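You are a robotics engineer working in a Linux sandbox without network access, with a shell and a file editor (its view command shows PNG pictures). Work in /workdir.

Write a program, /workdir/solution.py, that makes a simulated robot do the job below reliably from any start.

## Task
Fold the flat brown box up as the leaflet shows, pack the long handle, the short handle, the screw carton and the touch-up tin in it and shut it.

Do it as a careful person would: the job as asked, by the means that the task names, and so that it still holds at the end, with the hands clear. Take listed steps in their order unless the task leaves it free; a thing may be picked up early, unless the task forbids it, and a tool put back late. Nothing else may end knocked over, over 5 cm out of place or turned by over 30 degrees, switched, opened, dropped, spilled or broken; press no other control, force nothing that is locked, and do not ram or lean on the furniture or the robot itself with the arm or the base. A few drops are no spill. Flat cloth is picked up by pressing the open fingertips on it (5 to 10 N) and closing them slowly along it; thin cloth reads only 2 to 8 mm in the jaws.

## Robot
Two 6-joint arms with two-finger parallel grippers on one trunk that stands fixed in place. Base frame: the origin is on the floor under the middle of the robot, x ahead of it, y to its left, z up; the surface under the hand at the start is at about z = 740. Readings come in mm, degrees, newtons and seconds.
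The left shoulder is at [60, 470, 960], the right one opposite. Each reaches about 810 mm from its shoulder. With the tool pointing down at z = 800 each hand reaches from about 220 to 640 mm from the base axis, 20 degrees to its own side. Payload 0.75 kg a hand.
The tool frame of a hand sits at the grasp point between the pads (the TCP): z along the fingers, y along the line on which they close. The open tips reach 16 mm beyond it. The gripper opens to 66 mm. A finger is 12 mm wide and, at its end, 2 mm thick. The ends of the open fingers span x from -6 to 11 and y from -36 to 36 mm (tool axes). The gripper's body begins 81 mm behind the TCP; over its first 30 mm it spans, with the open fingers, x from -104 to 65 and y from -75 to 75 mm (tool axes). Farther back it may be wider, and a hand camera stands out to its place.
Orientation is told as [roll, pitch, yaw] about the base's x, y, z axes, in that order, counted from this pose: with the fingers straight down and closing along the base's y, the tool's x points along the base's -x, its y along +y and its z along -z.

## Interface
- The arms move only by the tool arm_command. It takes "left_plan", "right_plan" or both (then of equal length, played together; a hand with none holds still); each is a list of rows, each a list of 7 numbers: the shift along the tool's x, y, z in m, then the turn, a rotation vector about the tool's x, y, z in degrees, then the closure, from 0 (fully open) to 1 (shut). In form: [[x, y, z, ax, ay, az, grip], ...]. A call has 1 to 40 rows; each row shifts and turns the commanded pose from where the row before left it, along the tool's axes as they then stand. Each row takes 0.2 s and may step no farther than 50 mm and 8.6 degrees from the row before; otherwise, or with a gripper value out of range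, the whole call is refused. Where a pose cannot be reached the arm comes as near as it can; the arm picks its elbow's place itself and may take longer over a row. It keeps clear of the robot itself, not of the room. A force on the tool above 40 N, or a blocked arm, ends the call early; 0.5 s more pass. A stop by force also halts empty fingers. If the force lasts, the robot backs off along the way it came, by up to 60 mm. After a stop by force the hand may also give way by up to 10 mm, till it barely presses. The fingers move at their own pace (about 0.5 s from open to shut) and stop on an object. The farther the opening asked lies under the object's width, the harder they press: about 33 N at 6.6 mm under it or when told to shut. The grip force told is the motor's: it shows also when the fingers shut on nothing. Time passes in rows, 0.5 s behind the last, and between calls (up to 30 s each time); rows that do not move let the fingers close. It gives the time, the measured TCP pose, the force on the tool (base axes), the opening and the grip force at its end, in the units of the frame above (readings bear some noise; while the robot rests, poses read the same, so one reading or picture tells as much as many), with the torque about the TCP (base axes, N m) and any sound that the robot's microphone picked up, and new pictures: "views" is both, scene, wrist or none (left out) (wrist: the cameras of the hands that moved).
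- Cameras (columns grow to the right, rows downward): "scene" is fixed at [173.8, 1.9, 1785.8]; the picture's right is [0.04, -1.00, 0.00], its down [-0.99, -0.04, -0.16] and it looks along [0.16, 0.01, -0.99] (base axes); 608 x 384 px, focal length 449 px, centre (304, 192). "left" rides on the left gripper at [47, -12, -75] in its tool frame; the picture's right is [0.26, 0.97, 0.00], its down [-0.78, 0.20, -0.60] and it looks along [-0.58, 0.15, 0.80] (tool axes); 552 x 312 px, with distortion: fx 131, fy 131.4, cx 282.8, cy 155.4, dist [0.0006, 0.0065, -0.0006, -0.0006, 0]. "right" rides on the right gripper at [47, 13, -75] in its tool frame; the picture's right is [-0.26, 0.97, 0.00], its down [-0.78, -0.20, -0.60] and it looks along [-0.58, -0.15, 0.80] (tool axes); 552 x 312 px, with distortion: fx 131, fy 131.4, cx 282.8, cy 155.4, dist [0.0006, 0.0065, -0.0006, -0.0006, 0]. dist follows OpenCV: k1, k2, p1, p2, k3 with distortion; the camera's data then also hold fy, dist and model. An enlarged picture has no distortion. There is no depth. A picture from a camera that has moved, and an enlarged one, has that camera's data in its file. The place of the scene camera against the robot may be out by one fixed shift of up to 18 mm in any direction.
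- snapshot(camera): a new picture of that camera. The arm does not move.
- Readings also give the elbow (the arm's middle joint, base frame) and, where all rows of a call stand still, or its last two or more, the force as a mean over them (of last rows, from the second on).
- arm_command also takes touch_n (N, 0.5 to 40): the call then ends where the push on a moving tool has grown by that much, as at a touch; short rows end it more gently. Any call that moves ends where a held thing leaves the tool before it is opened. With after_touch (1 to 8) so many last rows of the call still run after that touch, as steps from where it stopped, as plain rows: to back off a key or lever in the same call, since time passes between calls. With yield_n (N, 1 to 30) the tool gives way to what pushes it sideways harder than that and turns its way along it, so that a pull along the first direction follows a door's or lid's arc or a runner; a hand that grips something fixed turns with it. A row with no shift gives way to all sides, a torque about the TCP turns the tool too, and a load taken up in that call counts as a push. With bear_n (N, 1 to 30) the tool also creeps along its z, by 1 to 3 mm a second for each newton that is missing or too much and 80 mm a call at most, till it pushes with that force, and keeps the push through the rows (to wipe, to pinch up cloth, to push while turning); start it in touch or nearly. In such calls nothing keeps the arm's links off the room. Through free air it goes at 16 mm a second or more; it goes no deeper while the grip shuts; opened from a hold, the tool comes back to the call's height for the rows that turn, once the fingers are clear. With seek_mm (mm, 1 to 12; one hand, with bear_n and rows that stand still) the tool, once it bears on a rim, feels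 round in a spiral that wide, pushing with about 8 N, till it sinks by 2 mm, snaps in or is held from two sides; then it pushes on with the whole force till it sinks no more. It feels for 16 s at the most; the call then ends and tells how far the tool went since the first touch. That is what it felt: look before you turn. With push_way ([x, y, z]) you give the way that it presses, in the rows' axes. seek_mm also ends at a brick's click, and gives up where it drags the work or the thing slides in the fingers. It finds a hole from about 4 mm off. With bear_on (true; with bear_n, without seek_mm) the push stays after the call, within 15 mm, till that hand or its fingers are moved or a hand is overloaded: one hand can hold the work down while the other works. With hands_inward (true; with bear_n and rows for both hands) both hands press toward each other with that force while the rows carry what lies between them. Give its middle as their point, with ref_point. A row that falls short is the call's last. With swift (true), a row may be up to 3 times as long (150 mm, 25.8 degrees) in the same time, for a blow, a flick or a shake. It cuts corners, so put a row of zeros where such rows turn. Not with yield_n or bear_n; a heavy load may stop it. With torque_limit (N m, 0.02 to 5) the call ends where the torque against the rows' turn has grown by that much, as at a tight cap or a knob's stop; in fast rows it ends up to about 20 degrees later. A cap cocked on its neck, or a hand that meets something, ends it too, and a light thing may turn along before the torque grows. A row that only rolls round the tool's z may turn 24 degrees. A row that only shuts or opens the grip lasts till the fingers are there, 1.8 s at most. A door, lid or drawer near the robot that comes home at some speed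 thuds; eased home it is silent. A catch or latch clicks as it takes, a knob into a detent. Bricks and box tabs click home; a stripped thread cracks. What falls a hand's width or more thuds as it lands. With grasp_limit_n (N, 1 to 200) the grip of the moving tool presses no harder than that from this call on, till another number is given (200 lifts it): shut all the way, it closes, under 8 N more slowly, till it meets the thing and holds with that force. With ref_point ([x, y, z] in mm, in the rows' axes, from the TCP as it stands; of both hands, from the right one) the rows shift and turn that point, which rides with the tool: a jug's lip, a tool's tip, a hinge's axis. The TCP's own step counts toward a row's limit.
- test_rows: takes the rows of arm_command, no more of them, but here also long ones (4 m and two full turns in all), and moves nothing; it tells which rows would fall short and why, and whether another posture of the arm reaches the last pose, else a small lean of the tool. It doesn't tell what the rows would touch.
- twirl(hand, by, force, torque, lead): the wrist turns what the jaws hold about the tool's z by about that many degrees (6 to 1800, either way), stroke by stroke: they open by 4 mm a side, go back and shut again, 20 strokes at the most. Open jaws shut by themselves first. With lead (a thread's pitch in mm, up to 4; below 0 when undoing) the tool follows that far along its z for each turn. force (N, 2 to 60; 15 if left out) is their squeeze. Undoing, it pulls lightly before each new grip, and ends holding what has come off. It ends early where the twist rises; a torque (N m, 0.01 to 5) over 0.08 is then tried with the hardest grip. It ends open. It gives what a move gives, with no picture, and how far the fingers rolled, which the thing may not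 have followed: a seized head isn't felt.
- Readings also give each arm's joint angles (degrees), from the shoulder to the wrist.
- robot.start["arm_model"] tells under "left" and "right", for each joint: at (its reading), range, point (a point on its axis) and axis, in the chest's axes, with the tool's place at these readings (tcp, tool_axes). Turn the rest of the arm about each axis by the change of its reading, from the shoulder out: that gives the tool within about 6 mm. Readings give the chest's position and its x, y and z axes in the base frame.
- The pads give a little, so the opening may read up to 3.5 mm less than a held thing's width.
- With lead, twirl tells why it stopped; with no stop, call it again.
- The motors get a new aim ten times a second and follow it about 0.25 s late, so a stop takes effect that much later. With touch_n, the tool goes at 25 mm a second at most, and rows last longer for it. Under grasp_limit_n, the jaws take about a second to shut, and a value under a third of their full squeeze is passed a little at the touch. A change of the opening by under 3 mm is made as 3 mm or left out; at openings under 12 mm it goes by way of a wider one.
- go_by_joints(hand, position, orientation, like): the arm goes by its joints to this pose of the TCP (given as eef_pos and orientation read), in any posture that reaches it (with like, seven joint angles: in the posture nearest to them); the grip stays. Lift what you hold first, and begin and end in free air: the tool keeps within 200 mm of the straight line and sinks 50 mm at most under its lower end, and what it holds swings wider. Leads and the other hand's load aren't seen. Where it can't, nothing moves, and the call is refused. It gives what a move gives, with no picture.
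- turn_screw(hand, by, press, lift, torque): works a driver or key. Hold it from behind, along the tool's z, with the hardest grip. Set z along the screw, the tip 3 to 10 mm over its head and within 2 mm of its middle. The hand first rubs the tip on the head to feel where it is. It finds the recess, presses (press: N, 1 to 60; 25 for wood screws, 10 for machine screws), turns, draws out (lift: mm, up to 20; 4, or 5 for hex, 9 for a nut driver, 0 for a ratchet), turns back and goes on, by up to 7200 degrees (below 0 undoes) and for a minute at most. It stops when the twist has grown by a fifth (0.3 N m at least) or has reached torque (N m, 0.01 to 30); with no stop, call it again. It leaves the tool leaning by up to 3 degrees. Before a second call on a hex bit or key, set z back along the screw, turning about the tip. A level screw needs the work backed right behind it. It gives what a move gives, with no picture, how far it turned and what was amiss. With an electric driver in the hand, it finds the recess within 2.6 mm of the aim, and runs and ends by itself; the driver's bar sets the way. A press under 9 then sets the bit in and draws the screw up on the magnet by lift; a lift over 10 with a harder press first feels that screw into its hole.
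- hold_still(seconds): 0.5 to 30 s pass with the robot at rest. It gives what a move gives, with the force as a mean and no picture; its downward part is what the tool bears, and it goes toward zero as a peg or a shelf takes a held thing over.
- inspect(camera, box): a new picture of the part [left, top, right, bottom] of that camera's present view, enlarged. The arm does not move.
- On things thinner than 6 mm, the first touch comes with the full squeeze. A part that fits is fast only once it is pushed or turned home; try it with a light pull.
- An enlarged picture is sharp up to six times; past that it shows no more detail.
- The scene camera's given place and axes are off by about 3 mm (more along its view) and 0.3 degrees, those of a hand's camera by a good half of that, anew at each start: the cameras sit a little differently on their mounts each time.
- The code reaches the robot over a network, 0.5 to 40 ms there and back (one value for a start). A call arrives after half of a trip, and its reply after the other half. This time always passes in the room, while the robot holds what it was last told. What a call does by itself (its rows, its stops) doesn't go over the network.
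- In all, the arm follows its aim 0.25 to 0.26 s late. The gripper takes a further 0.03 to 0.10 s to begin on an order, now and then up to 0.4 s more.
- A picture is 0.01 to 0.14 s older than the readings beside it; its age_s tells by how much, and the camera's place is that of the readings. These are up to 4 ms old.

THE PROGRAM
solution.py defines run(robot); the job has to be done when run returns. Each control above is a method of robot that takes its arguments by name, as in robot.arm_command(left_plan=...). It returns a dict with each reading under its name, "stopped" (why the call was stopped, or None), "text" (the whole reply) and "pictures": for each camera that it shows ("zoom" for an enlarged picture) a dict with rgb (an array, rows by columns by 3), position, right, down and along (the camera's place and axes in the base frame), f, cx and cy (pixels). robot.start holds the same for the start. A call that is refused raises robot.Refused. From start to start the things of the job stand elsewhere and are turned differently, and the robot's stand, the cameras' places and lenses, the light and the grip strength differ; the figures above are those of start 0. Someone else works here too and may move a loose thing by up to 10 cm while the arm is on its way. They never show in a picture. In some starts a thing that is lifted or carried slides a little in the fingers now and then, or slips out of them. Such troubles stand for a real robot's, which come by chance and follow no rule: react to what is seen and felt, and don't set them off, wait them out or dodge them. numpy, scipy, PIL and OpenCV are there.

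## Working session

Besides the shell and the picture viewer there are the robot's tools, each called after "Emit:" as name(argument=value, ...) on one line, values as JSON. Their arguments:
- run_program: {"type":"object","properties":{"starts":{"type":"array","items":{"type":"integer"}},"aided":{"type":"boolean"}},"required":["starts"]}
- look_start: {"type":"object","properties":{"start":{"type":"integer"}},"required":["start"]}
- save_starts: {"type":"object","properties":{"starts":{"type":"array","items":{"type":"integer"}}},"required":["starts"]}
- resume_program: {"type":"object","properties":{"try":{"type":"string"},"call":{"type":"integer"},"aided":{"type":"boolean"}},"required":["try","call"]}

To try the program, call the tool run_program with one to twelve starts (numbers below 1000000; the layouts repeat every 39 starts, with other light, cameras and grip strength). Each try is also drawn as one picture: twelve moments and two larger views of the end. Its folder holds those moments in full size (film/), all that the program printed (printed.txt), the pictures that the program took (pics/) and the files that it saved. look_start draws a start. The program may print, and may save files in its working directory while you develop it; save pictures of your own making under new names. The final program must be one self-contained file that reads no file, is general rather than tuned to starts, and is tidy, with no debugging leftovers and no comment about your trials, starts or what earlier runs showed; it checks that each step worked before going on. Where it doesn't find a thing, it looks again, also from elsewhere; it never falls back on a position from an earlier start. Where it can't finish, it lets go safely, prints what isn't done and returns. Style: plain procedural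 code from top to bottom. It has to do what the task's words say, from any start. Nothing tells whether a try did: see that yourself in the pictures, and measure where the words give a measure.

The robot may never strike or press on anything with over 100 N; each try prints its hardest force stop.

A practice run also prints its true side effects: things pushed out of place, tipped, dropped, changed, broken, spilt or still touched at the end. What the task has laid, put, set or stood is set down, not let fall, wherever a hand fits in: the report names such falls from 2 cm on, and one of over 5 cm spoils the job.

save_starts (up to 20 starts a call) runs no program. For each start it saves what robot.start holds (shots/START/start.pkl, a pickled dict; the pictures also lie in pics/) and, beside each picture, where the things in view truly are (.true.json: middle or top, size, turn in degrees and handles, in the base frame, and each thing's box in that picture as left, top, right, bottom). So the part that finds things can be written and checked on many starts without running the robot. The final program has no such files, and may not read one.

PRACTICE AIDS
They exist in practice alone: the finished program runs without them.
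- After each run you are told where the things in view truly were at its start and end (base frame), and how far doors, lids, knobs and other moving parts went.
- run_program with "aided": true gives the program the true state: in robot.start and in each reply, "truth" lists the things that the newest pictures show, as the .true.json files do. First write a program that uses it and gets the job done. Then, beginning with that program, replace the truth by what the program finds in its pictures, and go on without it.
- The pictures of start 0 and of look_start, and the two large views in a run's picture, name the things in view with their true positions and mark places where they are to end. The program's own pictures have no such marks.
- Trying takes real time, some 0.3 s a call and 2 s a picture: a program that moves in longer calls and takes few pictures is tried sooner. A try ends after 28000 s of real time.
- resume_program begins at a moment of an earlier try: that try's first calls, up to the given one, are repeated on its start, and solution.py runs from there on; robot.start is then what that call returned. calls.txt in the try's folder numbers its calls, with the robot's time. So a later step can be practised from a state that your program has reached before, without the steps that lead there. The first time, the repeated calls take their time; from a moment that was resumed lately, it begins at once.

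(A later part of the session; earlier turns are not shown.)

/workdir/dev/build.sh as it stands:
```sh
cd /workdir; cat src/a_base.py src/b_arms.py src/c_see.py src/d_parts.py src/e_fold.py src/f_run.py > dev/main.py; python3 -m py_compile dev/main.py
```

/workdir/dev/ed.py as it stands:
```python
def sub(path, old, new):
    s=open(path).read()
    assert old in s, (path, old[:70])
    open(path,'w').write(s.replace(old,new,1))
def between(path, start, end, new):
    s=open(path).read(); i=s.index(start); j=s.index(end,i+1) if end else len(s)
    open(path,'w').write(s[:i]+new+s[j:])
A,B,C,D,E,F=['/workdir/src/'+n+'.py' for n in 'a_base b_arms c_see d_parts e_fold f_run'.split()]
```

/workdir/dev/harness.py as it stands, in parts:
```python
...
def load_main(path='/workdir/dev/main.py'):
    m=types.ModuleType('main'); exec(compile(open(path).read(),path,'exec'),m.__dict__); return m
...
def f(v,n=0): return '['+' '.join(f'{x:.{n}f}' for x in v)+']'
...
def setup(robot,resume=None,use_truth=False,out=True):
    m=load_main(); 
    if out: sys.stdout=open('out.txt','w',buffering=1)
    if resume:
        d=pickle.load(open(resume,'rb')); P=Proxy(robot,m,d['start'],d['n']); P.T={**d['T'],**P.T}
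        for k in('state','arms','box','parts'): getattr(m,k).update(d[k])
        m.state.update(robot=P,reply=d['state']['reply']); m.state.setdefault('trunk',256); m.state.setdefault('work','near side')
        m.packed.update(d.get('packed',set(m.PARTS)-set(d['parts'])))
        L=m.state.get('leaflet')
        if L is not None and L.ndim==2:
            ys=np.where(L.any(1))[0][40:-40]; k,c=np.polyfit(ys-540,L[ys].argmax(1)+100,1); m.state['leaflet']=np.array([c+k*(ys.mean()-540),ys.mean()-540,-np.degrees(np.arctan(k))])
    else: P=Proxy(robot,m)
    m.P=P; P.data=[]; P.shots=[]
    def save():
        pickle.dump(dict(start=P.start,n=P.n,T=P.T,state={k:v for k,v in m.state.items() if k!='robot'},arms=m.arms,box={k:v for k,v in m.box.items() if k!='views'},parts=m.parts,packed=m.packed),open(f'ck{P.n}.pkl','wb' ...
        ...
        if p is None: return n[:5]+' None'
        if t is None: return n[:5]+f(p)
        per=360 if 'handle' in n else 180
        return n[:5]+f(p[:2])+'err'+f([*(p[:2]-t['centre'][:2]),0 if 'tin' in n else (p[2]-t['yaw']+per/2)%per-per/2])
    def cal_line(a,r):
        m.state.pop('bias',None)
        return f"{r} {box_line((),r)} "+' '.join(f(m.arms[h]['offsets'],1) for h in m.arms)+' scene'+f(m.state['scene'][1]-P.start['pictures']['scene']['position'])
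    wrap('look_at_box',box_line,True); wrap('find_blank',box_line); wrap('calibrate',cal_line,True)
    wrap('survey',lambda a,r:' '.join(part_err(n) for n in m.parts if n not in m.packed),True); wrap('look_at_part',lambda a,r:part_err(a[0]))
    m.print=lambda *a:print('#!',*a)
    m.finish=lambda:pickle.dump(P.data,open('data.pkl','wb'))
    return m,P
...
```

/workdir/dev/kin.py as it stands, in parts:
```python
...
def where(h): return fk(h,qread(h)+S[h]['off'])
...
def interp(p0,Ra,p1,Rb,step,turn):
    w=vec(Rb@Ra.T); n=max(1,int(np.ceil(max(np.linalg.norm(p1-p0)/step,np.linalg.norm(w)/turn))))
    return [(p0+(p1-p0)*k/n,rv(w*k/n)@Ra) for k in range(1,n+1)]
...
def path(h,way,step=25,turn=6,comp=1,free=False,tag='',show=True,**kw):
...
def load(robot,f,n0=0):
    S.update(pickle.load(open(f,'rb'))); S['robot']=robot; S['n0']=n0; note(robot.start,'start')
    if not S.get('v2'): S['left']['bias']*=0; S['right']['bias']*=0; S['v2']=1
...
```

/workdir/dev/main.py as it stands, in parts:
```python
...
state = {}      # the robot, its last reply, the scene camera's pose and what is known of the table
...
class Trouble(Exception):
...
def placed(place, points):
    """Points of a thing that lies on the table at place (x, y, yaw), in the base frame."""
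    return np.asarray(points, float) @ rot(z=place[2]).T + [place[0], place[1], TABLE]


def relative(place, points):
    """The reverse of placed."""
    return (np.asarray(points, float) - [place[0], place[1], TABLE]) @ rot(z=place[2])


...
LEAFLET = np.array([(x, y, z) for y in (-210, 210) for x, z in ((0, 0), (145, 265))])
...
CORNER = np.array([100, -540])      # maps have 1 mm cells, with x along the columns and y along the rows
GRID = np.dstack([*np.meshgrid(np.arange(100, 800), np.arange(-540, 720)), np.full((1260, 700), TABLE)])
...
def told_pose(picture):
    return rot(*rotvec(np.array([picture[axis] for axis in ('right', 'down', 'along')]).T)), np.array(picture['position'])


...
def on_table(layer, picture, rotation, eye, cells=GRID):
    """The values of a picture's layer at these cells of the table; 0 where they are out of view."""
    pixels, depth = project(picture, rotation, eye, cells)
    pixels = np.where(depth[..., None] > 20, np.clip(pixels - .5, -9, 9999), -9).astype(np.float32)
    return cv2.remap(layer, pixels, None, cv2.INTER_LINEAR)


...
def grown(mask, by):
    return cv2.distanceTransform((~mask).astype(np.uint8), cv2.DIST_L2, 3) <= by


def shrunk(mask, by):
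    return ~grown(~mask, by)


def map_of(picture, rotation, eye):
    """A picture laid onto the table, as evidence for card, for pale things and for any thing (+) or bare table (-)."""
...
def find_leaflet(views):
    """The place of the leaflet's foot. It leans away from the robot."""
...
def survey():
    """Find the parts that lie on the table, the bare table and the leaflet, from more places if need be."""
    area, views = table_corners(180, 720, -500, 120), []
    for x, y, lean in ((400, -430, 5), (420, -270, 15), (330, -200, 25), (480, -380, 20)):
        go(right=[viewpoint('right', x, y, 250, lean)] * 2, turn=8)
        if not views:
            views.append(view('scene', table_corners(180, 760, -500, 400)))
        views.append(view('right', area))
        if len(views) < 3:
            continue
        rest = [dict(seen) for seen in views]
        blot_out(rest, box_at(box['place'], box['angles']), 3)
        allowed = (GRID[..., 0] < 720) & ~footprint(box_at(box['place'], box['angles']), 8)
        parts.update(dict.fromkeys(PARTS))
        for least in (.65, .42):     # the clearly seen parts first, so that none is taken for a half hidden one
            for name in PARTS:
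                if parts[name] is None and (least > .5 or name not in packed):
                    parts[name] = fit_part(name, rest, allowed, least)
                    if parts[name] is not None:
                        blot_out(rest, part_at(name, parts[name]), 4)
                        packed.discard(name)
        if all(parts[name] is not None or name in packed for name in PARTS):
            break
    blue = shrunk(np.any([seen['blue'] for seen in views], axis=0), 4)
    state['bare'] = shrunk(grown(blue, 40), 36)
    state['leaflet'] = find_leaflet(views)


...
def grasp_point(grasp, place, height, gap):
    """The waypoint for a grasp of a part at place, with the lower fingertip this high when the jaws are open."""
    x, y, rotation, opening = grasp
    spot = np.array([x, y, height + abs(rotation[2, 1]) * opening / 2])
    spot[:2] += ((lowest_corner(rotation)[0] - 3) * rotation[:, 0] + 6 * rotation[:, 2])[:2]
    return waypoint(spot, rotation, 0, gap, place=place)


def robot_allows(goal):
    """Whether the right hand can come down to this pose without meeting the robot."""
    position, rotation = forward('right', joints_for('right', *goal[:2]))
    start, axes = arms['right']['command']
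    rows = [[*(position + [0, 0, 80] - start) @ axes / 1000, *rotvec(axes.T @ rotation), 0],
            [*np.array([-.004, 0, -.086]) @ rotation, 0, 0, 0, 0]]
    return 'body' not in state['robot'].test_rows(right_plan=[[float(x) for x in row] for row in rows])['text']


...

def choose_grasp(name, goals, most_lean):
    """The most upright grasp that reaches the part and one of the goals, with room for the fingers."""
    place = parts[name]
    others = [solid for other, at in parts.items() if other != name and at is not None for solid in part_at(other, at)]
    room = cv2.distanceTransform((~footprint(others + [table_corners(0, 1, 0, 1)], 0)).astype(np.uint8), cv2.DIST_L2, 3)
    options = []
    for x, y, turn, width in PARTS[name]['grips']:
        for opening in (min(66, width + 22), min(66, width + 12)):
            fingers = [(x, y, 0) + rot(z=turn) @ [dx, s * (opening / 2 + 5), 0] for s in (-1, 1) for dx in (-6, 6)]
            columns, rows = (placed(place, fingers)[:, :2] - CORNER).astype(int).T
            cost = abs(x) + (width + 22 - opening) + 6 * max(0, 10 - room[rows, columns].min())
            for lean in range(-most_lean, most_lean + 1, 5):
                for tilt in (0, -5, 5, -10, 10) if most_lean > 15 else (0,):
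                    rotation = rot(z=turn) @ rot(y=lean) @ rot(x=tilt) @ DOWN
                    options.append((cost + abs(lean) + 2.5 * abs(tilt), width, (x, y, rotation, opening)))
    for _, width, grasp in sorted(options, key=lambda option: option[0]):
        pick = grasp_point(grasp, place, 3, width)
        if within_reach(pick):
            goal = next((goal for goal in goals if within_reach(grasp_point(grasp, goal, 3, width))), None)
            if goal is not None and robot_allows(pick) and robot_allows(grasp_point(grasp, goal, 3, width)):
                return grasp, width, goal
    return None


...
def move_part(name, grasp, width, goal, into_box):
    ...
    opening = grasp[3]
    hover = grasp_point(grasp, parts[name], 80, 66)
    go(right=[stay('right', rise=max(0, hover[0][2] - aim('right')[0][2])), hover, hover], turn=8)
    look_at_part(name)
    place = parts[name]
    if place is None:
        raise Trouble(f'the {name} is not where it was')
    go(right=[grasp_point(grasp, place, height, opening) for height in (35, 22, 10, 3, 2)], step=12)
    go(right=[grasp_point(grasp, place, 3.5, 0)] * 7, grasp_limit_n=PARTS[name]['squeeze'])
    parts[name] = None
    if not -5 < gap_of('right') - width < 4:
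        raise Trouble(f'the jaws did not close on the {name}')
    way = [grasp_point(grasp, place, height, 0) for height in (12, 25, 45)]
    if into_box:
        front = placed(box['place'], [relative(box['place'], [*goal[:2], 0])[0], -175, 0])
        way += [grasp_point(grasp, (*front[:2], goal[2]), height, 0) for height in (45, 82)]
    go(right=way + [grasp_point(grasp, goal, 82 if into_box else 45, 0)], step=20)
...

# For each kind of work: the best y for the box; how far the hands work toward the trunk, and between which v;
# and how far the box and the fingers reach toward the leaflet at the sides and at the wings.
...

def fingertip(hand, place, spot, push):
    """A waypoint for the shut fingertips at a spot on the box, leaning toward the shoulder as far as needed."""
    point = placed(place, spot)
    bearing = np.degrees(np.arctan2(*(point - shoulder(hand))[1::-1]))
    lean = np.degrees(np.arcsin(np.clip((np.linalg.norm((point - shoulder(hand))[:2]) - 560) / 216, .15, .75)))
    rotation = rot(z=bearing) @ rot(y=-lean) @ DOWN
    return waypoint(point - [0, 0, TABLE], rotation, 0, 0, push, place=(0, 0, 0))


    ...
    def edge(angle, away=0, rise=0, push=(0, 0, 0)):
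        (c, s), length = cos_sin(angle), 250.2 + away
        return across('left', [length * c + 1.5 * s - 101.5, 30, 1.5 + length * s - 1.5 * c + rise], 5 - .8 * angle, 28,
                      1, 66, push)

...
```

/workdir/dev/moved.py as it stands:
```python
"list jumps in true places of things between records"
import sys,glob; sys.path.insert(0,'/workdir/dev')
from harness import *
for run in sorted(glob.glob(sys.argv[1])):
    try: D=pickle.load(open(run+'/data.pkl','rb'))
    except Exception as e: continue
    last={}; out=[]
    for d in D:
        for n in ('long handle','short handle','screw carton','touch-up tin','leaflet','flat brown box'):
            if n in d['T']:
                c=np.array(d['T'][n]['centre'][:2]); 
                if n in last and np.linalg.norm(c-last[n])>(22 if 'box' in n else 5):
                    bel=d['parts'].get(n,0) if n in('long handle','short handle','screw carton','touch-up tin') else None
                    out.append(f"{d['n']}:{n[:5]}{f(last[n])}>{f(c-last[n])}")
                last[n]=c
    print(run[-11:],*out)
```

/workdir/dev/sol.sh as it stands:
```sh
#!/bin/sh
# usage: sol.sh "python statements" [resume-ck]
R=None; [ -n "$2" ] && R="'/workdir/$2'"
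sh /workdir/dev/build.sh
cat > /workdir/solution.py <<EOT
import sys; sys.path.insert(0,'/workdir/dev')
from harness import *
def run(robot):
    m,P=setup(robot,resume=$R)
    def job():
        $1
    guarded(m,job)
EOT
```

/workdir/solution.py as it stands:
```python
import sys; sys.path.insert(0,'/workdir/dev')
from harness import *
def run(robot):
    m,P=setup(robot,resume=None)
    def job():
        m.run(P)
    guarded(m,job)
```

```bash
cd /workdir && ls runs/074_start48 | head -30; ls runs/074_start48/pics | sed -n '1,5p'; cat > dev/edge.py <<'EOF'
import sys,pickle; sys.path.insert(0,'/workdir/dev')
from harness import *
import cv2
m=load_main()
ims=[]
for k in range(39):
    s=pickle.load(open(f'shots/{k}/start.pkl','rb')); pic=s['pictures']['scene']
    R,eye=m.told_pose(pic)
    mp=m.map_of(pic,R,eye)
    rgb=m.on_table(pic['rgb'],pic,R,eye)
    blue=m.shrunk(mp['blue'],2)
    out=[]
    for y in (-300,-150,0,150,300):
        rows=blue[y+540-20:y+540+20]
        c=[np.argmax(r)+100 for r in rows if r.any()]
        out.append(np.median(c) if c else -1)
    print(k,np.array(out))
    if k in (9,14,21,5,8,23,29,0): ims.append(cv2.resize(np.ascontiguousarray(rgb.transpose(1,0,2)[::-1,::-1]),None,fx=.5,fy=.5,interpolation=cv2.INTER_AREA))
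M=np.vstack([np.hstack(ims[i:i+2]) for i in range(0,8,2)])
cv2.imwrite('/tmp/edge.png',M[...,::-1])
EOF
python3 dev/edge.py
```

```text
calls.txt
ck112.pkl
ck116.pkl
ck124.pkl
ck132.pkl
ck146.pkl
ck154.pkl
ck168.pkl
ck176.pkl
ck180.pkl
ck188.pkl
ck202.pkl
ck27.pkl
ck32.pkl
ck63.pkl
ck81.pkl
ck89.pkl
data.pkl
film
film.png
out.txt
pics
printed.txt
solution.py
000_left.json
000_left.png
000_right.json
000_right.png
000_scene.json
0 [230. 230. 230. 230. 231.]
1 [312.  209.  529.  547.  508.5]
2 [181. 330. 440. 508. 444.]
3 [245.  226.  538.  525.  506.5]
4 [206. 205. 203. 202. 202.]
5 [238. 237. 234. 545. 238.]
6 [196.5 196.  514.5 496.5 421.5]
7 [227.  227.  225.5 226.  537.5]
8 [241. 244. 243. 243. 627.]
9 [448. 296. 273. 460. 633.]
10 [209. 316. 411.  -1. 219.]
11 [203. 204. 198. 198. 199.]
12 [177. 178. 177. 483. 372.]
13 [251.5 235.  235.  527.5 455.5]
14 [289. 292. 594. 592. 528.]
15 [270.5 183.  182.  479.  559.5]
16 [196.  199.5 193.  191.5 190. ]
17 [242.  240.  565.  281.5 244. ]
18 [181.  210.5 440.5  -1.  453. ]
19 [212.5 220.  522.5 547.  499. ]
20 [238. 264. 265. 572. 530.]
21 [210.5 280.  587.  592.5 282. ]
22 [214. 242.  -1. 562. 577.]
23 [295.  596.  562.  625.  294.5]
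24 [181. 180. 178. 179. 179.]
25 [256. 287. 254. 576. 615.]
26 [235.  260.5 417.  424.  407.5]
27 [228. 227. 227. 575. 551.]
28 [197. 196. 195. 196. 196.]
29 [197.  181.  191.  447.  494.5]
30 [188.5 194.  466.  427.  373. ]
31 [488.5 370.5 231.  458.  459. ]
32 [242.5 232.5 227.  208.  497. ]
33 [241. 240. 342.  -1.  -1.]
34 [210. 208. 208. 207. 206.]
35 [206. 205. 205. 205. 210.]
36 [244. 243. 246. 247. 537.]
37 [217.  292.5 216.  416.  420. ]
38 [195. 194. 194. 194. 194.]
```

View /tmp/edge.png

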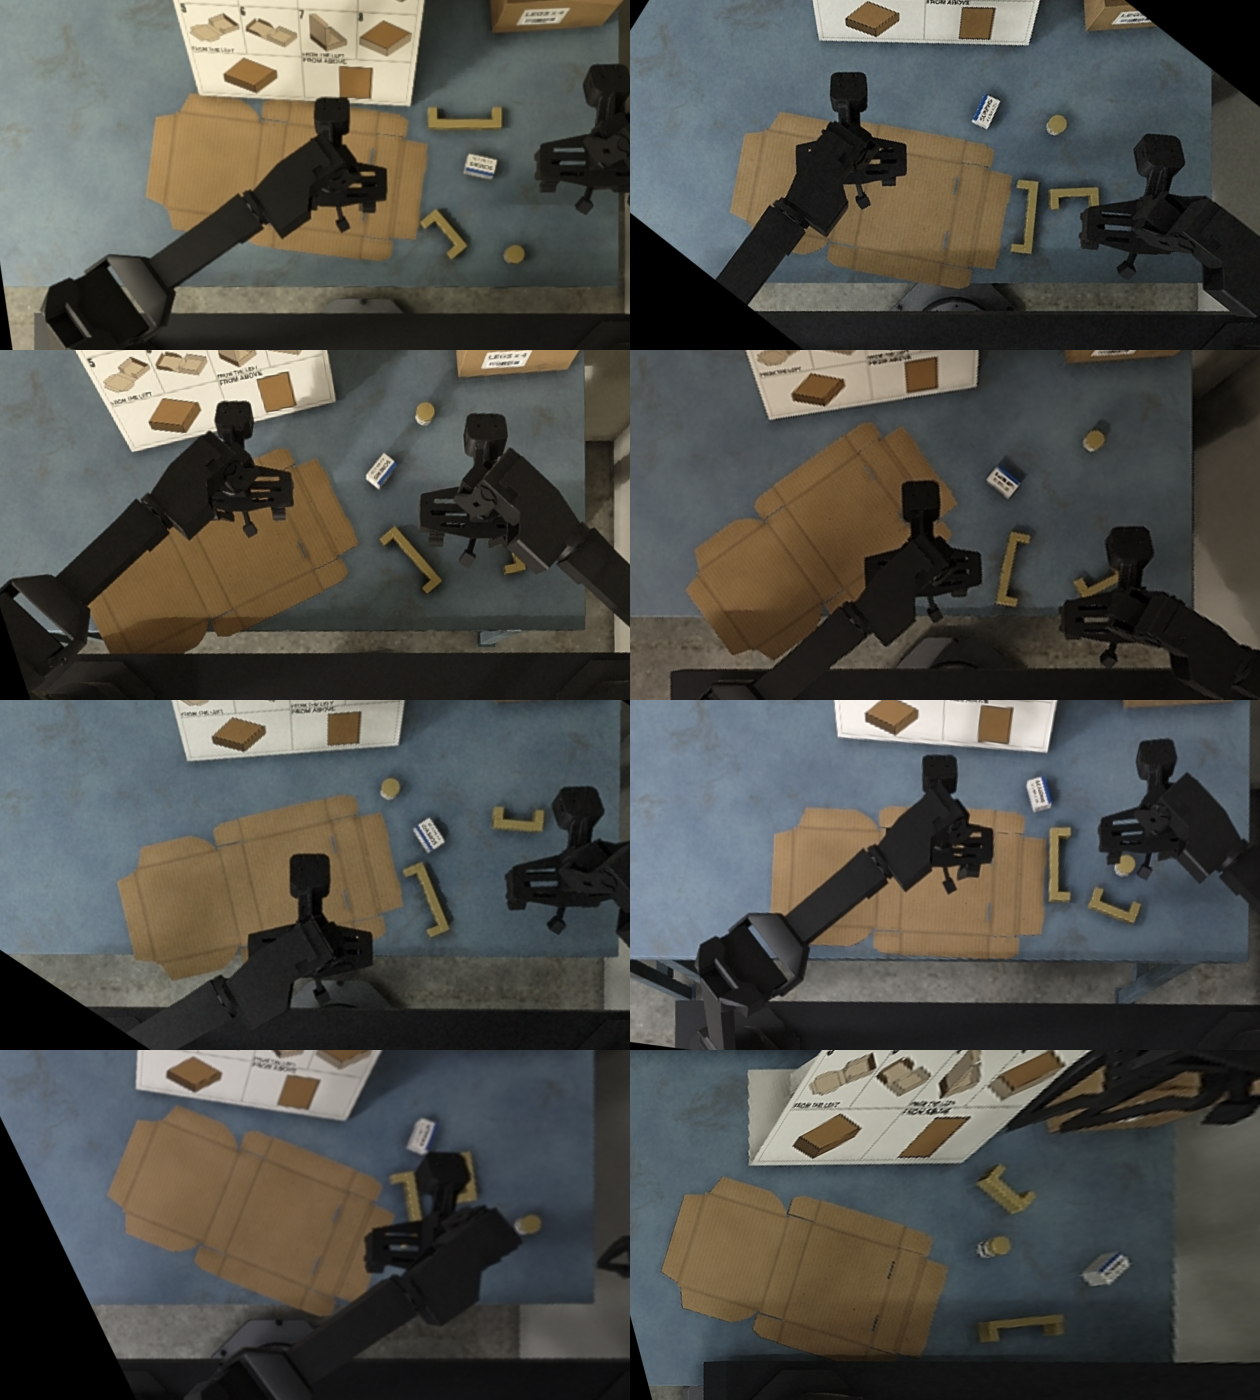

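```bash
cd /workdir; python3 dev/moved.py 'runs/074*'; grep -n -B7 -A2 "did not close" runs/074_start55/out.txt runs/074_start61/out.txt runs/074_start53/out.txt | cut -c17-200; cat dev/dry.py | head -60; cat dev/dryall.sh; cat dev/surre.py
```

```text
074_start40 46:long [377 -172]>[-25 -51] 54:flat [360 67]>[29 -38] 229:flat [395 35]>[-7 -87] 317:long [352 -223]>[58 217] 331:short[263 -312]>[114 255] 344:screw[566 -366]>[-182 260] 357:touch[467 -243]>[-7 153]
074_start48 45:long [373 -47]>[11 -319] 54:short[352 -220]>[9 -2] 63:screw[547 -28]>[-140 -265] 89:flat [470 272]>[-58 -213] 124:flat [412 59]>[-19 -30]
074_start53 45:long [391 -121]>[40 -104] 54:screw[518 -125]>[-49 -171] 64:touch[609 -47]>[-57 -72] 82:touch[552 -119]>[-158 -175] 90:flat [427 132]>[-33 -94]
074_start55 46:long [465 -144]>[-35 -76] 54:flat [434 152]>[-38 -107] 125:flat [404 56]>[-14 -21] 250:flat [404 38]>[-16 -82] 338:long [430 -220]>[-36 235] 436:screw[366 -347]>[39 42] 454:screw[405 -305]>[-34 214] 467:touch[563 -168]>[-109 102]
074_start60 46:long [468 -127]>[-131 -204] 55:short[387 -237]>[-7 14] 65:screw[608 -85]>[-149 -249] 73:flat [433 93]>[-34 -61] 247:flat [419 37]>[-29 -91]
074_start61 46:long [334 -201]>[14 -26] 55:screw[521 -135]>[-90 -167] 63:flat [398 112]>[-2 -76] 246:flat [402 30]>[-15 -86] 334:long [348 -227]>[51 224] 347:short[373 -352]>[-6 297] 361:screw[431 -302]>[59 -7] 380:screw[490 -309]>[-123 205] 393:touch[475 -231]>[-26 145]
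/out.txt-332-418 survey  l[-12 331 237]e[-0 0 -0]F[2 -1 -1]g66 R[15 -375 265]e[-1 1 -1]F[0 0 -5]g65 
/out.txt-333-421 survey  l[-12 331 238]e[-0 0 -0]F[1 -0 0]g66 R[30 -217 267]e[-0 1 -0]F[-8 -4 -3]g65 
/out.txt-334-# 422 survey 7s short[223 -224]err[1 -2 -0] screw[363 -350]err[-3 -2 0] touch[561 -174]err[-2 -6 0]
/out.txt-335-425 move_part  l[-12 332 238]e[-0 1 0]F[1 -0 -0]g66 R[-25 -306 95]e[-0 -1 -1]F[2 2 4]g65 
/out.txt-336-# 426 look_at_part 2s screw[360 -354]err[-6 -6 1]
/out.txt-337-427 move_part  l[-12 332 238]e[-0 1 0]F[0 -0 -0]g66 R[-27 -311 17]e[0 -1 -1]F[0 1 3]g55 
/out.txt-338-428 move_part  l[-12 332 238]e[-0 1 0]F[0 -1 0]g66 R[-30 -313 17]e[-2 -3 -2]F[1 -0 -2]g26 
/out.txt:339:#! Moving the screw carton: the jaws did not close on the screw carton
/out.txt-340-429 let_go  l[-12 332 238]e[-0 1 0]F[0 1 0]g66 R[-30 -314 17]e[-2 -4 -2]F[0 -0 -2]g0 
/out.txt-341-430 let_go  l[-11 332 238]e[0 1 0]F[0 -0 0]g66 R[-27 -312 49]e[1 -2 -0]F[-1 -0 -6]g0 

/out.txt-273-343 move_part  l[-13 333 241]e[2 2 3]F[0 0 0]g66 R[-26 16 106]e[-2 1 -3]F[1 0 -4]g25 
/out.txt-274-344 stand_back  L[-13 333 241]e[2 2 3]F[-0 1 1]g66 R[6 -173 235]e[-2 -1 -3]F[10 3 -0]g66 
/out.txt-275-# 347 look_at_box 1s [397.8 -50.5 -2.6] err[-1.9 5.6 -0.8] T88/80 I92/98 ffe90/80 sure 0.97
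/out.txt-276-350 move_part  l[-13 333 241]e[2 2 3]F[-0 0 -1]g66 R[43 -241 94]e[-1 -0 -2]F[-5 -4 2]g66 
/out.txt-277-# 351 look_at_part 2s screw[432 -295]err[1 7 0]
/out.txt-278-352 move_part  l[-13 333 241]e[2 2 3]F[0 -0 -0]g66 R[42 -245 17]e[-1 -2 -1]F[2 0 8]g55 
/out.txt-279-353 move_part  l[-13 333 241]e[2 2 3]F[0 -1 -0]g66 R[41 -245 17]e[-2 -3 -2]F[4 4 4]g29 
/out.txt:280:#! Moving the screw carton: the jaws did not close on the screw carton
/out.txt-281-354 let_go  l[-13 333 241]e[2 2 3]F[-1 -0 0]g66 R[40 -245 17]e[-2 -2 -2]F[3 1 1]g0 
/out.txt-282-355 let_go  l[-13 333 241]e[2 2 3]F[-0 -1 -0]g66 R[42 -244 50]e[-1 -1 0]F[2 -0 -6]g0 

/out.txt-38-48 move_part  l[-41 259 247]e[-1 -0 1]F[1 -0 -0]g66 R[-56 -424 58]e[-1 0 -3]F[10 4 -4]g33 
/out.txt-39-49 move_part  l[-41 259 247]e[-1 -0 1]F[2 -1 -0]g66 R[-56 -426 19]e[-1 -1 -1]F[1 0 3]g33 
/out.txt-40-50 move_part  l[-41 259 248]e[-1 -0 1]F[1 -0 -0]g66 R[-55 -426 104]e[1 -1 -2]F[1 0 -5]g43 
/out.txt-41-53 move_part  l[-41 259 248]e[-1 -0 1]F[1 0 -1]g66 R[133 -217 98]e[-2 -0 0]F[-12 -10 2]g64 
/out.txt-42-# 54 look_at_part 0s touch[614 -44]err[5 3 0]
/out.txt-43-55 move_part  l[-41 259 248]e[-1 -0 1]F[0 -1 -0]g66 R[134 -217 20]e[-1 -0 0]F[-11 -10 4]g57 
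/out.txt-44-56 move_part  l[-41 259 248]e[-2 -0 1]F[-0 -0 -1]g66 R[133 -218 20]e[-1 -0 -1]F[-3 -3 1]g0 
/out.txt:45:#! Moving the touch-up tin: the jaws did not close on the touch-up tin
/out.txt-46-57 let_go  l[-41 259 248]e[-2 -0 1]F[1 -1 -0]g66 R[134 -218 20]e[-1 -0 -1]F[-4 -4 1]g0 
/out.txt-47-58 let_go  l[-41 259 248]e[-2 -0 1]F[0 -0 -0]g66 R[133 -219 47]e[-2 -1 -4]F[8 7 -5]g0 
import sys,pickle,json,runpy,types; sys.path.insert(0,'/workdir/dev')
import kin; from kin import *
st=pickle.load(open(f'/workdir/shots/{sys.argv[1]}/start.pkl','rb'))
st['truth']=sum([json.load(open(f'/workdir/shots/{sys.argv[1]}/pics/000_{c}.true.json'))['things'] for c in('scene','left','right')],[])
S['dry']=True
def reply(**kw):
    r=dict(st)
    for h in SG:
        if h in S:
            p,R=fk(h,S[h]['q']); r[h+'_eef_pos']=list(p); r[h+'_orientation']=list(rpy(R))
    r['text']=''; r['pictures']=dict(st['pictures'],zoom=st['pictures']['scene'])
    for k in('left_plan','right_plan'):
        for row in kw.get(k,[]): assert np.linalg.norm(row[:3])<.05 and np.linalg.norm(row[3:6])<8.6,row
    return r
rob=types.SimpleNamespace(start=st,arm_command=reply,inspect=reply,snapshot=reply,hold_still=reply,go_by_joints=reply)
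kin.report=lambda h,tag: print(tag,h[0],tobox(aim(h)[0]).round(0),S[h]['q'].round(0)) if len(sys.argv)>2 else None
import collections; S['ang']=collections.defaultdict(float); kin.truth=lambda *a,**k:{}
runpy.run_path('/workdir/solution.py')['run'](rob); print('dry ok')
cd /workdir; (python3 dev/dry2.py $(seq 0 19) > /tmp/d1.txt 2>&1 &  python3 dev/dry2.py $(seq 20 38) > /tmp/d2.txt 2>&1; wait); cat /tmp/d1.txt /tmp/d2.txt | sed 's/The box is folded, packed and shut./OK/; s/Not done.*//' > /tmp/d.txt; grep -c OK /tmp/d.txt; grep -v '^[^|]*| OK' /tmp/d.txt | cut -c1-330
"replay surveys: scores of the true parts, and of the best false place"
import sys,glob,time,cv2; sys.path.insert(0,'/workdir/dev')
from harness import *
m=load_main(); out=[]
se,ag=m.search,m.agreement
def s2(*a): r=se(*a); m.sc=r[1]; m.pl=r[0]; return r
def a2(*a): r=ag(*a); m.su=r; return r
m.search,m.agreement=s2,a2
for run in sorted(glob.glob(sys.argv[1])):
    try: D=pickle.load(open(run+'/data.pkl','rb'))
    except Exception as e: continue
    for d in [d for d in D if d['kind']=='survey'][:int(sys.argv[2])]:
        views=[m.map_of(*s) for s in d['shots']]; b=m.box_at(d['before']['place'],d['before']['angles'])
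        m.blot_out(views,b,3); allowed=(m.GRID[...,0]<720)&~m.footprint(b,8); t=''
        for n in d['parts']:
            p=m.fit_part(n,views,allowed); T=d['T'][n]; t+=f" {n[:5]} {m.sc:.2f}/{m.su:.2f} e{np.linalg.norm(m.pl[:2]-T['centre'][:2]):.0f}"
            m.blot_out(views,m.part_at(n,p if p is not None else m.pl),4)
            m.fit_part(n,views,allowed); t+=f"({m.sc:.2f}/{m.su:.2f})"
        print(run[-11:],d['n'],len(views),t,flush=True)
```

```bash
cd /workdir && cat > dev/edge2.py <<'EOF'
import sys,glob,time,cv2; sys.path.insert(0,'/workdir/dev')
from harness import *
m=load_main(); ims=[]
for run in sorted(sum([glob.glob(a) for a in sys.argv[1:]],[])):
    try: D=pickle.load(open(run+'/data.pkl','rb'))
    except Exception as e: continue
    t=''
    for d in [d for d in D if d['kind']=='survey'][:2]:
        views=[m.map_of(*s) for s in d['shots']]
        blue=m.shrunk(np.any([v['blue'] for v in views],axis=0),4); bare=m.shrunk(m.grown(blue,40),36)
        f0=np.array([r.argmax()+100 for r in bare[90:640] if r.any()])
        t+=str(np.percentile(f0,[5,15,30,50,70]).round())+f" leaf{m.find_leaflet(views).round()} "
    print(run[-11:],int(run.split('start')[1])%39,t,flush=True)
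EOF
python3 dev/edge2.py 'runs/074*' 'runs/069*' 'runs/062*' 'runs/061*'; cat dev/dry2.py
```

```text
/061_start0 0 [226. 227. 228. 229. 229.] leaf[598. 116.  -3.] [226. 227. 228. 229. 229.] leaf[598. 116.  -3.] 
062_start10 10 
062_start13 13 [185. 186. 189. 193. 207.] leaf[607. 146.   3.] [181. 184. 187. 190. 202.] leaf[607. 146.   3.] 
062_start18 18 [185. 187. 192. 193. 205.] leaf[532. 124.  10.] 
062_start26 26 [178. 179. 183. 184. 215.] leaf[561. 196.   0.] [174. 175. 177. 178. 181.] leaf[586. 190.  -2.] 
062_start30 30 [167. 168. 171. 175. 435.] leaf[538.  96.  -8.] 
/062_start5 5 [235. 236. 237. 239. 241.] leaf[716. 128.  -1.] 
069_start10 10 [180. 185. 188. 194. 206.] leaf[529. 124.   2.] [185. 188. 190. 195. 206.] leaf[529. 124.   2.] 
069_start18 18 [184. 185. 191. 194. 206.] leaf[532. 124.  10.] [187. 188. 189. 190. 191.] leaf[537. 126.   9.] 
069_start30 30 [167. 169. 171. 176. 435.] leaf[538.  96.  -8.] [170. 171. 173. 174. 177.] leaf[546.  98.  -6.] 
069_start37 37 [188. 190. 192. 195. 197.] leaf[539. 218.  12.] [185. 187. 188. 191. 195.] leaf[539. 218.  12.] 
/069_start5 5 [235. 237. 238. 240. 242.] leaf[716. 130.  -1.] [232. 232. 235. 236. 237.] leaf[715. 128.  -1.] 
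/069_start8 8 [212. 222. 226. 229. 230.] leaf[636. 240.  14.] [211. 222. 227. 229. 230.] leaf[636. 240.  14.] 
074_start40 1 [178. 180. 181. 183. 185.] leaf[609. 156.  -4.] [180. 180. 181. 182. 184.] leaf[608. 156.  -4.] 
074_start48 9 [282. 283. 283. 283. 284.] leaf[705. 236.  10.] 
074_start53 14 [218. 251. 277. 282. 283.] leaf[685. 146.   5.] [218. 250. 276. 282. 283.] leaf[685. 146.   5.] 
074_start55 16 [185. 188. 192. 193. 196.] leaf[613.  48.  -2.] [173. 174. 177. 191. 197.] leaf[613.  44.  -2.] 
074_start60 21 [191. 243. 272. 273. 274.] leaf[702. 112.  -3.] 
074_start61 22 [186. 187. 190. 191. 193.] leaf[601.  58.   9.] [186. 188. 189. 191. 192.] leaf[601.  56.   9.] 
"kinematic dry run of main.py with perception replaced by bookkeeping"
import sys,pickle,json,types; sys.path.insert(0,'/workdir/dev')
from harness import *
def dry(i,verbose=False):
    import cv2; cv2.setNumThreads(1)
    m=load_main(); st=pickle.load(open(f'/workdir/shots/{i}/start.pkl','rb')); T={}
    for c in('scene','left','right'):
        for t in json.load(open(f'/workdir/shots/{i}/pics/000_{c}.true.json'))['things']: T[t['name']]=t
    n=[0]; held=[0]
    def reply(**kw):
        r=dict(st,text='',stopped=None,heard='click'); n[0]+=1
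        for h in m.SIDE:
            if 'joints' in m.arms.get(h,{}):
                p,R=m.forward(h,m.arms[h]['joints']); r[h+'_eef_pos']=list(p)
                from scipy.spatial.transform import Rotation as Rot
                r[h+'_orientation']=list(Rot.from_matrix(R@m.DOWN).as_euler('xyz',degrees=True)); r[h+'_finger_gap']=max(m.arms[h]['gap'],held[0])
        for k in('left_plan','right_plan'):
            for row in kw.get(k,[]): assert np.linalg.norm(row[:3])<.05 and np.linalg.norm(row[3:6])<8.6,row
        return r
    rob=types.SimpleNamespace(start=st,arm_command=reply,go_by_joints=reply,test_rows=lambda **k:{'text':''},Refused=KeyError)
    b=T['flat brown box']; truth={k:np.array([*T[k]['centre'][:2],T[k]['yaw']]) for k in m.PARTS if k in T}
    def find_blank(): m.box['place']=np.array([*b['centre'][:2],b['yaw']])
    def calibrate(higher=0):
        if 'found' not in m.state: m.state['found']=find_blank()
        m.go(**{hand: [m.viewpoint(hand,330,s*380,230,0)] for hand, s in m.SIDE.items()})
        x, y = np.clip(m.box['place'][0], 340, 420), m.box['place'][1]
        m.photograph_blank('left', (x, max(y, 10)), higher); m.photograph_blank('right', (x - 20, np.clip(y - 70, -60, 30)), higher); return True
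    def survey():
        for x, y, lean in ((400, -430, 5), (420, -270, 15)):
            m.go(right=[m.waypoint([x, y, 250], m.rot(x=lean) @ m.rot(z=90) @ m.DOWN, gap=66, place=(0, 0, 0))] * 2, turn=8)
        for k in m.PARTS: m.parts[k]=None if k in m.packed else truth[k].copy()
        m.state['bare']=(m.GRID[...,0]>250)&(m.GRID[...,1]>-400); m.state['leaflet']=np.array([max(530,b['centre'][0]+170),100,(i%3-1)*8])
    mp=m.move_part
    def move_part(name,grasp,width,goal,into):
        held[0]=width; R=grasp[2]; print(f"  {name[:5]}{f(m.parts[name])}->{f(goal)} lean{np.degrees(np.arccos(-R[2,2])):.0f} o{grasp[3]} w{width}",end='') if verbose or not into else None
        mp(name,grasp,width,goal,into); truth[name]=np.array(goal); held[0]=0
    m.find_blank,m.calibrate,m.survey,m.move_part=find_blank,calibrate,survey,move_part
    m.look_at_box=lambda *a:m.stand_back(); m.look_at_part=lambda n:None; m.locate_mount=lambda h:None
    print(i,end=' '); m.print=lambda *a:print('|',*a,traceback.format_exc().split('File')[-4:-2] if verbose else '',end=' '); m.run(rob); print(n[0])
for i in sys.argv[1:]:
    if i!='v': dry(int(i),'v' in sys.argv)
```

```bash
cd /workdir && cat > dev/edge2.py <<'EOF'
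import sys,glob,time,cv2; sys.path.insert(0,'/workdir/dev')
from harness import *
m=load_main(); ims=[]
def edge(views):
    blue=np.any([v['blue'] for v in views],axis=0)
    share=blue[90:940,70:240].mean(0); step=share[12:]-share[:-12]
    x=np.flatnonzero(step>.5*step.max())[-1]+170
    return x,round(float(step.max()),2),round(float(np.where(abs(np.arange(len(step))+170-x)>25,step,0).max()),2)
for run in sorted(sum([glob.glob(a) for a in sys.argv[1:]],[])):
    try: D=pickle.load(open(run+'/data.pkl','rb'))
    except Exception as e: continue
    t=''
    for d in [d for d in D if d['kind']=='survey'][:2]:
        views=[m.map_of(*s) for s in d['shots']]
        t+=str(edge(views))
    print(run[-11:],int(run.split('start')[1])%39,t,flush=True)
for k in range(39):
    s=pickle.load(open(f'shots/{k}/start.pkl','rb')); pic=s['pictures']['scene']
    print(k,*edge([m.map_of(pic,*m.told_pose(pic))]),end=' | ')
EOF
python3 dev/edge2.py 'runs/074*' 'runs/069*' 'runs/062*' 'runs/061*'; grep "crease_sid" runs/074_start61/out.txt | cut -c1-200;  grep "crease_sid" runs/074_start55/out.txt | cut -c1-200
```

```text
/061_start0 0 (np.int64(228), 0.99, 0.01)(np.int64(228), 0.98, 0.03)
062_start10 10 
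062_start13 13 (np.int64(188), 0.33, 0.05)(np.int64(188), 0.36, 0.06)
062_start18 18 (np.int64(192), 0.41, 0.02)
062_start26 26 (np.int64(182), 0.36, 0.05)(np.int64(177), 0.61, 0.06)
062_start30 30 (np.int64(172), 0.18, 0.05)
/062_start5 5 (np.int64(236), 0.8, 0.03)
069_start10 10 (np.int64(194), 0.27, 0.06)(np.int64(193), 0.32, 0.06)
069_start18 18 (np.int64(192), 0.42, 0.02)(np.int64(189), 0.72, 0.01)
069_start30 30 (np.int64(173), 0.2, 0.05)(np.int64(173), 0.79, 0.05)
069_start37 37 (np.int64(192), 0.5, 0.05)(np.int64(189), 0.47, 0.06)
/069_start5 5 (np.int64(237), 0.79, 0.03)(np.int64(234), 1.0, 0.09)
/069_start8 8 (np.int64(228), 0.71, 0.04)(np.int64(229), 0.7, 0.04)
074_start40 1 (np.int64(182), 0.71, 0.05)(np.int64(182), 0.98, 0.02)
074_start48 9 (np.int64(282), 0.8, 0.0)
074_start53 14 (np.int64(282), 0.53, 0.04)(np.int64(281), 0.52, 0.04)
074_start55 16 (np.int64(194), 0.74, 0.14)(np.int64(194), 0.45, 0.1)
074_start60 21 (np.int64(270), 0.8, 0.05)
074_start61 22 (np.int64(191), 1.0, 0.01)(np.int64(190), 0.99, 0.02)
0 227 0.95 0.01 | 1 237 0.18 0.1 | 2 180 0.24 0.08 | 3 224 0.35 0.08 | 4 200 1.0 0.05 | 5 234 0.79 0.06 | 6 193 0.46 0.06 | 7 223 0.65 0.06 | 8 240 0.7 0.04 | 9 270 0.31 0.06 | 10 205 0.52 0.07 | 11 197 0.9 0.02 | 12 174 0.46 0.06 | 13 232 0.28 0.07 | 14 287 0.5 0.0 | 15 180 0.44 0.07 | 16 190 0.81 0.14 | 17 238 0.69 0.02 | 18 176 0.52 0.09 | 19 217 0.43 0.06 | 20 261 0.58 0.05 | 21 276 0.61 0.04 | 22 211 0.36 0.08 | 23 292 0.53 0.0 | 24 177 0.91 0.01 | 25 253 0.56 0.09 | 26 231 0.38 0.04 | 27 224 0.54 0.04 | 28 193 0.9 0.02 | 29 187 0.49 0.16 | 30 327 0.11 0.11 | 31 310 0.04 0.04 | 32 206 0.24 0.08 | 33 238 0.37 0.06 | 34 205 1.0 0.02 | 35 203 0.95 0.04 | 36 241 0.5 0.05 | 37 213 0.47 0.05 | 38 191 0.94 0.03 | 121 crease_sideways  L[110 32 21]e[-1 1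 1]F[-10 8 5]g0 R[-102 28 37]e[-2 -3 -1]F[2 0 3]g45 
122 crease_sideways  L[111 31 21]e[-1 1 -0]F[-2 4 17]g0 R[-100 26 35]e[0 -4 -3]F[1 -2 2]g3 nS=91
123 crease_sideways  L[112 35 22]e[1 4 -3]F[4 0 8]g0 R[3 30 189]e[-13 6 -5]F[-21 -15 -0]g2 nS=79 fS=53 B=21 fW=7
124 crease_sideways  L[110 30 90]e[-2 -1 -1]F[-2 2 -4]g0 R[-102 29 105]e[-2 -2 -3]F[-1 0 -5]g40 nS=84 fS=26 B=4 fW=1
247 crease_sideways  L[-108 224 21]e[-1 1 0]F[-2 3 6]g0 R[101 20 38]e[-1 -1 -0]F[1 0 2]g45 L=-0
248 crease_sideways  L[-108 224 21]e[-1 1 -0]F[2 -4 16]g0 R[101 18 35]e[-1 -2 -3]F[1 0 4]g2 
249 crease_sideways  L[-112 223 24]e[-5 0 0]F[1 -3 4]g0 R[-15 16 186]e[2 -5 -9]F[8 8 -5]g4 nW=41 L=8
250 crease_sideways  L[-108 223 90]e[-1 -0 -1]F[-1 1 -6]g0 R[102 20 106]e[1 -1 -1]F[0 2 -5]g40 nW=19 L=-1
269 crease_sideways  L[105 224 21]e[-2 1 0]F[-6 3 6]g0 R[-102 18 38]e[-2 -2 -0]F[1 2 3]g45 
270 crease_sideways  L[106 223 21]e[-2 -0 0]F[3 -0 22]g0 R[-100 17 36]e[-0 -3 -2]F[-1 -4 2]g2 nS=92
271 crease_sideways  L[106 223 23]e[-1 0 -1]F[0 -1 8]g0 R[10 21 189]e[-6 1 -5]F[-16 -11 -3]g4 nS=89 B=1 L=7 fW=47
272 crease_sideways  L[107 222 90]e[-0 -0 -1]F[0 -1 -4]g0 R[-100 20 106]e[-0 -0 -2]F[1 0 -5]g40 nS=92 L=-1 fW=22
126 crease_sideways  L[112 31 21]e[0 1 -0]F[-11 8 5]g0 R[-102 28 34]e[-2 -3 -4]F[-2 -3 4]g45 
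127 crease_sideways  L[113 30 20]e[1 0 -1]F[2 -1 19]g0 R[-97 28 33]e[3 -3 -5]F[-2 -8 1]g2 nS=94
128 crease_sideways  L[114 35 21]e[2 5 -3]F[13 -6 9]g0 R[4 29 187]e[-12 5 -7]F[-10 -3 1]g2 nS=77 fS=52 B=21 fW=7
129 crease_sideways  L[113 31 91]e[2 1 0]F[7 -4 -4]g0 R[-99 29 105]e[1 -1 -3]F[-2 -2 -6]g40 nS=88 fS=26 B=3 fW=1
251 crease_sideways  L[-107 225 21]e[0 2 0]F[-2 5 6]g0 R[99 21 36]e[-3 0 -1]F[2 2 2]g45 L=-0
252 crease_sideways  L[-107 225 20]e[0 2 -0]F[-1 4 21]g0 R[100 18 35]e[-2 -2 -3]F[-3 -4 4]g2 fS=91
253 crease_sideways  L[-112 223 23]e[-5 0 -1]F[-1 -4 5]g0 R[-15 16 186]e[2 -5 -8]F[8 9 -7]g4 fS=89 B=-1 nW=45 L=6
254 crease_sideways  L[-107 222 90]e[-0 -1 -1]F[1 0 -7]g0 R[102 19 106]e[0 -2 -2]F[0 0 -5]g40 B=2 nW=20 L=-1
273 crease_sideways  L[107 224 21]e[-1 1 -0]F[-4 2 4]g0 R[-101 20 38]e[-1 -1 0]F[2 2 3]g44 
274 crease_sideways  L[107 223 20]e[-0 0 -1]F[-5 3 17]g0 R[-101 19 36]e[-1 -1 -2]F[2 2 2]g2 nS=92
275 crease_sideways  L[108 223 22]e[0 0 -2]F[1 -2 6]g0 R[13 21 189]e[-4 1 -5]F[-14 -7 -2]g4 nS=89 L=9 fW=46
276 crease_sideways  L[107 222 89]e[-0 -1 -1]F[0 0 -5]g0 R[-100 20 107]e[0 -1 -1]F[-0 -1 -5]g40 nS=92 L=-1 fW=21
```

```bash
cd /workdir && cp -r src src_ctx9 && cat > /tmp/e1.py <<'EOF'
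from ed import *
between(E,"# For each kind of work: the best y","def fingertip(",'''# For each kind of work: the best y for the box; how far from its middle the hands work toward the trunk, and between
# which v; how far the table has to back it there; and how far the sides and the wings reach toward the leaflet.
NEEDS = {'near side': (30, 114, (30, 30), 132, 158, 146), 'far side': (30, 100, (30, 30), 105, 160, 192),
         'ears': (30, 108, (-90, 110), 105, 150, 146), 'tray': (-50, 121, (20, 225), 132, 110, 146)}


def drawback(place, work):
    """How badly a place suits this work: the box should lie clear of the trunk, the table's edge and the leaflet."""
    best_y, inward, ends, backed, side, wing = NEEDS[work]
    x, y, yaw = place
    u, v, _ = relative(place, placed(state['leaflet'], np.linspace(LEAFLET[0], LEAFLET[2], 85))).T
    reach = np.interp(v, [-200, -150, 150, 190, 300, 360], [105, side, side, 146, wing, wing - 50])
    on_leaflet = (reach - u)[(v > -200) & (v < 360)].max(initial=0)
    nearest = placed(place, [(-inward, end, 0) for end in ends])[:, 0].min()
    too_near = max(0, state['trunk'] - nearest, state['edge'] + backed - inward - nearest)
    awkward = max(x - 398, .3 * (386 - x), 0) + .4 * abs(y - best_y) + abs(yaw) * (.6 + .06 * abs(yaw))
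    return 1.5 * on_leaflet + 4 * too_near + awkward


def work_place(work):
    places = [(x, NEEDS[work][0], yaw) for x in range(356, 431, 2) for yaw in range(-12, 13)]
    return np.array(min(places, key=lambda place: drawback(place, work)), float)


''')
sub(D,'''    blue = shrunk(np.any([seen['blue'] for seen in views], axis=0), 4)
    state['bare'] = shrunk(grown(blue, 40), 36)
    state['leaflet'] = find_leaflet(views)
''','''    blue = np.any([seen['blue'] for seen in views], axis=0)
    state.update(bare=shrunk(grown(shrunk(blue, 4), 40), 36), edge=find_edge(blue), leaflet=find_leaflet(views))
''')
sub(D,'''def survey():
    """Find the parts that lie on the table, the bare table and the leaflet, from more places if need be."""''','''def find_edge(blue):
    """The x from which on the blue table top is seen."""
    share = blue[90:940, 70:240].mean(0)
    step = share[12:] - share[:-12]
    return CORNER[0] + 70 + np.flatnonzero(step > max(step.max() / 2, .15)).max(initial=0)


def survey():
    """Find the parts that lie on the table, the bare table and the leaflet, from more places if need be."""''')
sub(D,'''def robot_allows(goal):
    """Whether the right hand can come down to this pose without meeting the robot."""''','''def robot_allows(goal, margin):
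    """Whether the right hand can come down to this pose and keep this margin toward the trunk."""''')
sub(D,"[*np.array([-.004, 0, -.086]) @ rotation, 0, 0, 0, 0]]","[*np.array([-margin, 0, -86]) / 1000 @ rotation, 0, 0, 0, 0]]")
sub(D,"if goal is not None and robot_allows(pick) and robot_allows(grasp_point(grasp, goal, 3, width)):","if goal is not None and all(robot_allows(pose, margin) for pose in (pick, grasp_point(grasp, goal, 3, width))):")
sub(D,"def choose_grasp(name, goals, most_lean):","def choose_grasp(name, goals, most_lean, margin=14):")
sub(D,"3.5, 0)] * 7, grasp_limit_n","3.5, 0)] * 10, grasp_limit_n")
EOF
PYTHONPATH=dev python3 /tmp/e1.py && python3 - <<'EOF'
import re
s=open('/workdir/dev/dry2.py').read()
s=s.replace("m.state['bare']=(m.GRID[...,0]>250)&(m.GRID[...,1]>-400); m.state['leaflet']=np.array([max(530,b['centre'][0]+170),100,(i%3-1)*8])","m.state['edge']=E={9:283,14:287,21:276,23:296,20:261,25:253}.get(i,200); m.state['bare']=(m.GRID[...,0]>max(E,250))&(m.GRID[...,1]>-400); m.state['leaflet']=np.array([max(530,b['centre'][0]+170,E+400*(E>200)),100,(i%3-1)*8])")
open('/workdir/dev/dry2.py','w').write(s)
s=open('/workdir/dev/harness.py').read()
s=s.replace("m.state.setdefault('trunk',256);","m.state.setdefault('trunk',256); m.state.setdefault('edge',200);")
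s=s.replace("if n not in m.packed),True)","if n not in m.packed)+f\" edge{m.state.get('edge')}\",True)")
open('/workdir/dev/harness.py','w').write(s)
EOF
sh dev/build.sh; python3 dev/dry2.py 9 14 21 23 20 25 | cut -c1-400; python3 - <<'EOF'
import json,glob
for k in range(39):
    T={}
    for c in('scene','left','right'):
        for t in json.load(open(f'/workdir/shots/{k}/pics/000_{c}.true.json'))['things']: T[t['name']]=t
    for n,t in T.items():
        if n in('long handle','short handle','screw carton','touch-up tin') and t['centre'][0]<275: print(k,n,t['centre'],t['yaw'])
EOF
```

```text
9   long [373 -47 -12]->[388 -352 0] lean0 o38 w16  short[352 -220 117]->[328 -256 -90] lean0 o38 w16  screw[547 -28 -130]->[412 -220 -180] lean25 o56 w34| The box is folded, packed and shut.  273
14   long [391 -121 -158]->[484 -280 90] lean0 o38 w16  screw[518 -125 33]->[400 -220 -180] lean0 o56 w34  touch[609 -47 -70]->[412 -280 0] lean35 o58 w36| The box is folded, packed and shut.  270
21   long [468 -127 0]->[376 -352 0] lean0 o38 w16  short[387 -237 69]->[400 -256 -90] lean0 o38 w16  screw[608 -85 -164]->[340 -268 45] lean25 o56 w34| The box is folded, packed and shut.  266
23   long [467 -86 -171]->[400 -268 45] lean0 o38 w16  short[529 -191 -172]->[532 -352 0] lean0 o38 w16  screw[611 -114 158]->[508 -232 90] lean25 o66 w56| The box is folded, packed and shut.  271
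20   long [456 -206 -5]->[412 -220 0] lean0 o38 w16| The box is folded, packed and shut.  254
25   long [321 -147 75]->[424 -220 -180] lean0 o38 w16  short[445 -88 -141]->[424 -352 -180] lean0 o38 w16  screw[577 -134 -175]->[304 -232 -90] lean10 o56 w34| The box is folded, packed and shut.  266
1 short handle [263.0, -312.0, 748.0] -173.0
2 long handle [261.0, -157.0, 748.0] -3.0
4 screw carton [255.0, -253.0, 750.0] 111.0
10 long handle [227.0, -133.0, 748.0] 15.0
13 short handle [230.0, -184.0, 748.0] 162.0
15 short handle [254.0, -271.0, 748.0] -153.0
16 short handle [222.0, -222.0, 748.0] -90.0
18 long handle [267.0, -125.0, 748.0] 8.0
24 screw carton [264.0, -201.0, 750.0] 20.0
26 screw carton [224.0, -145.0, 750.0] -151.0
26 touch-up tin [263.0, -356.0, 751.0] 106.0
28 screw carton [258.0, -82.0, 750.0] -16.0
29 long handle [246.0, -39.0, 748.0] -84.0
30 long handle [273.0, -244.0, 748.0] -29.0
30 short handle [238.0, -406.0, 748.0] -68.0
32 screw carton [235.0, -69.0, 750.0] -8.0
35 touch-up tin [263.0, -241.0, 751.0] 63.0
37 short handle [260.0, -181.0, 748.0] -6.0
37 touch-up tin [266.0, -91.0, 751.0] 162.0
```

```bash
cd /workdir && cat > dev/t_margin.py <<'EOF'
def test(m,P):
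    import numpy as np
    from harness import f
    for k in m.parts: m.parts[k]=None
    for name,place in (('short handle',(222,-222,-90)),('short handle',(222,-222,90)),('long handle',(227,-133,15)),('short handle',(230,-184,162)),('screw carton',(224,-145,-151)),('screw carton',(235,-69,-8)),('long handle',(246,-39,-84)),('touch-up tin',(215,-100,0))):
        m.parts[name]=np.array(place,float)
        x,y,_=m.placed(m.box['place'],[*m.PARTS[name]['slot'],0]); slots=[(x,y,m.box['place'][2]+t) for t in (0,180)]
        t=''
        for goals,lean in ((slots,15),([(420,-300,a) for a in range(-180,180,45)],40)):
            for margin in (8,14,22):
                n=P.n; r=m.choose_grasp(name,goals,lean,margin)
                if r is None: t+=f' m{margin} None({P.n-n})'; break
                R=m.rot(z=place[2])@r[0][2]; t+=f" m{margin} z{f(R[:2,2]*57)} o{r[0][3]}({P.n-n})"
            t+=' ||'
        print('#!',name,place,t); m.parts[name]=None
EOF
sh dev/sol.sh "import t_margin; t_margin.test(m,P)" runs/074_start55/ck325.pkl
```

```text
(no output)
```

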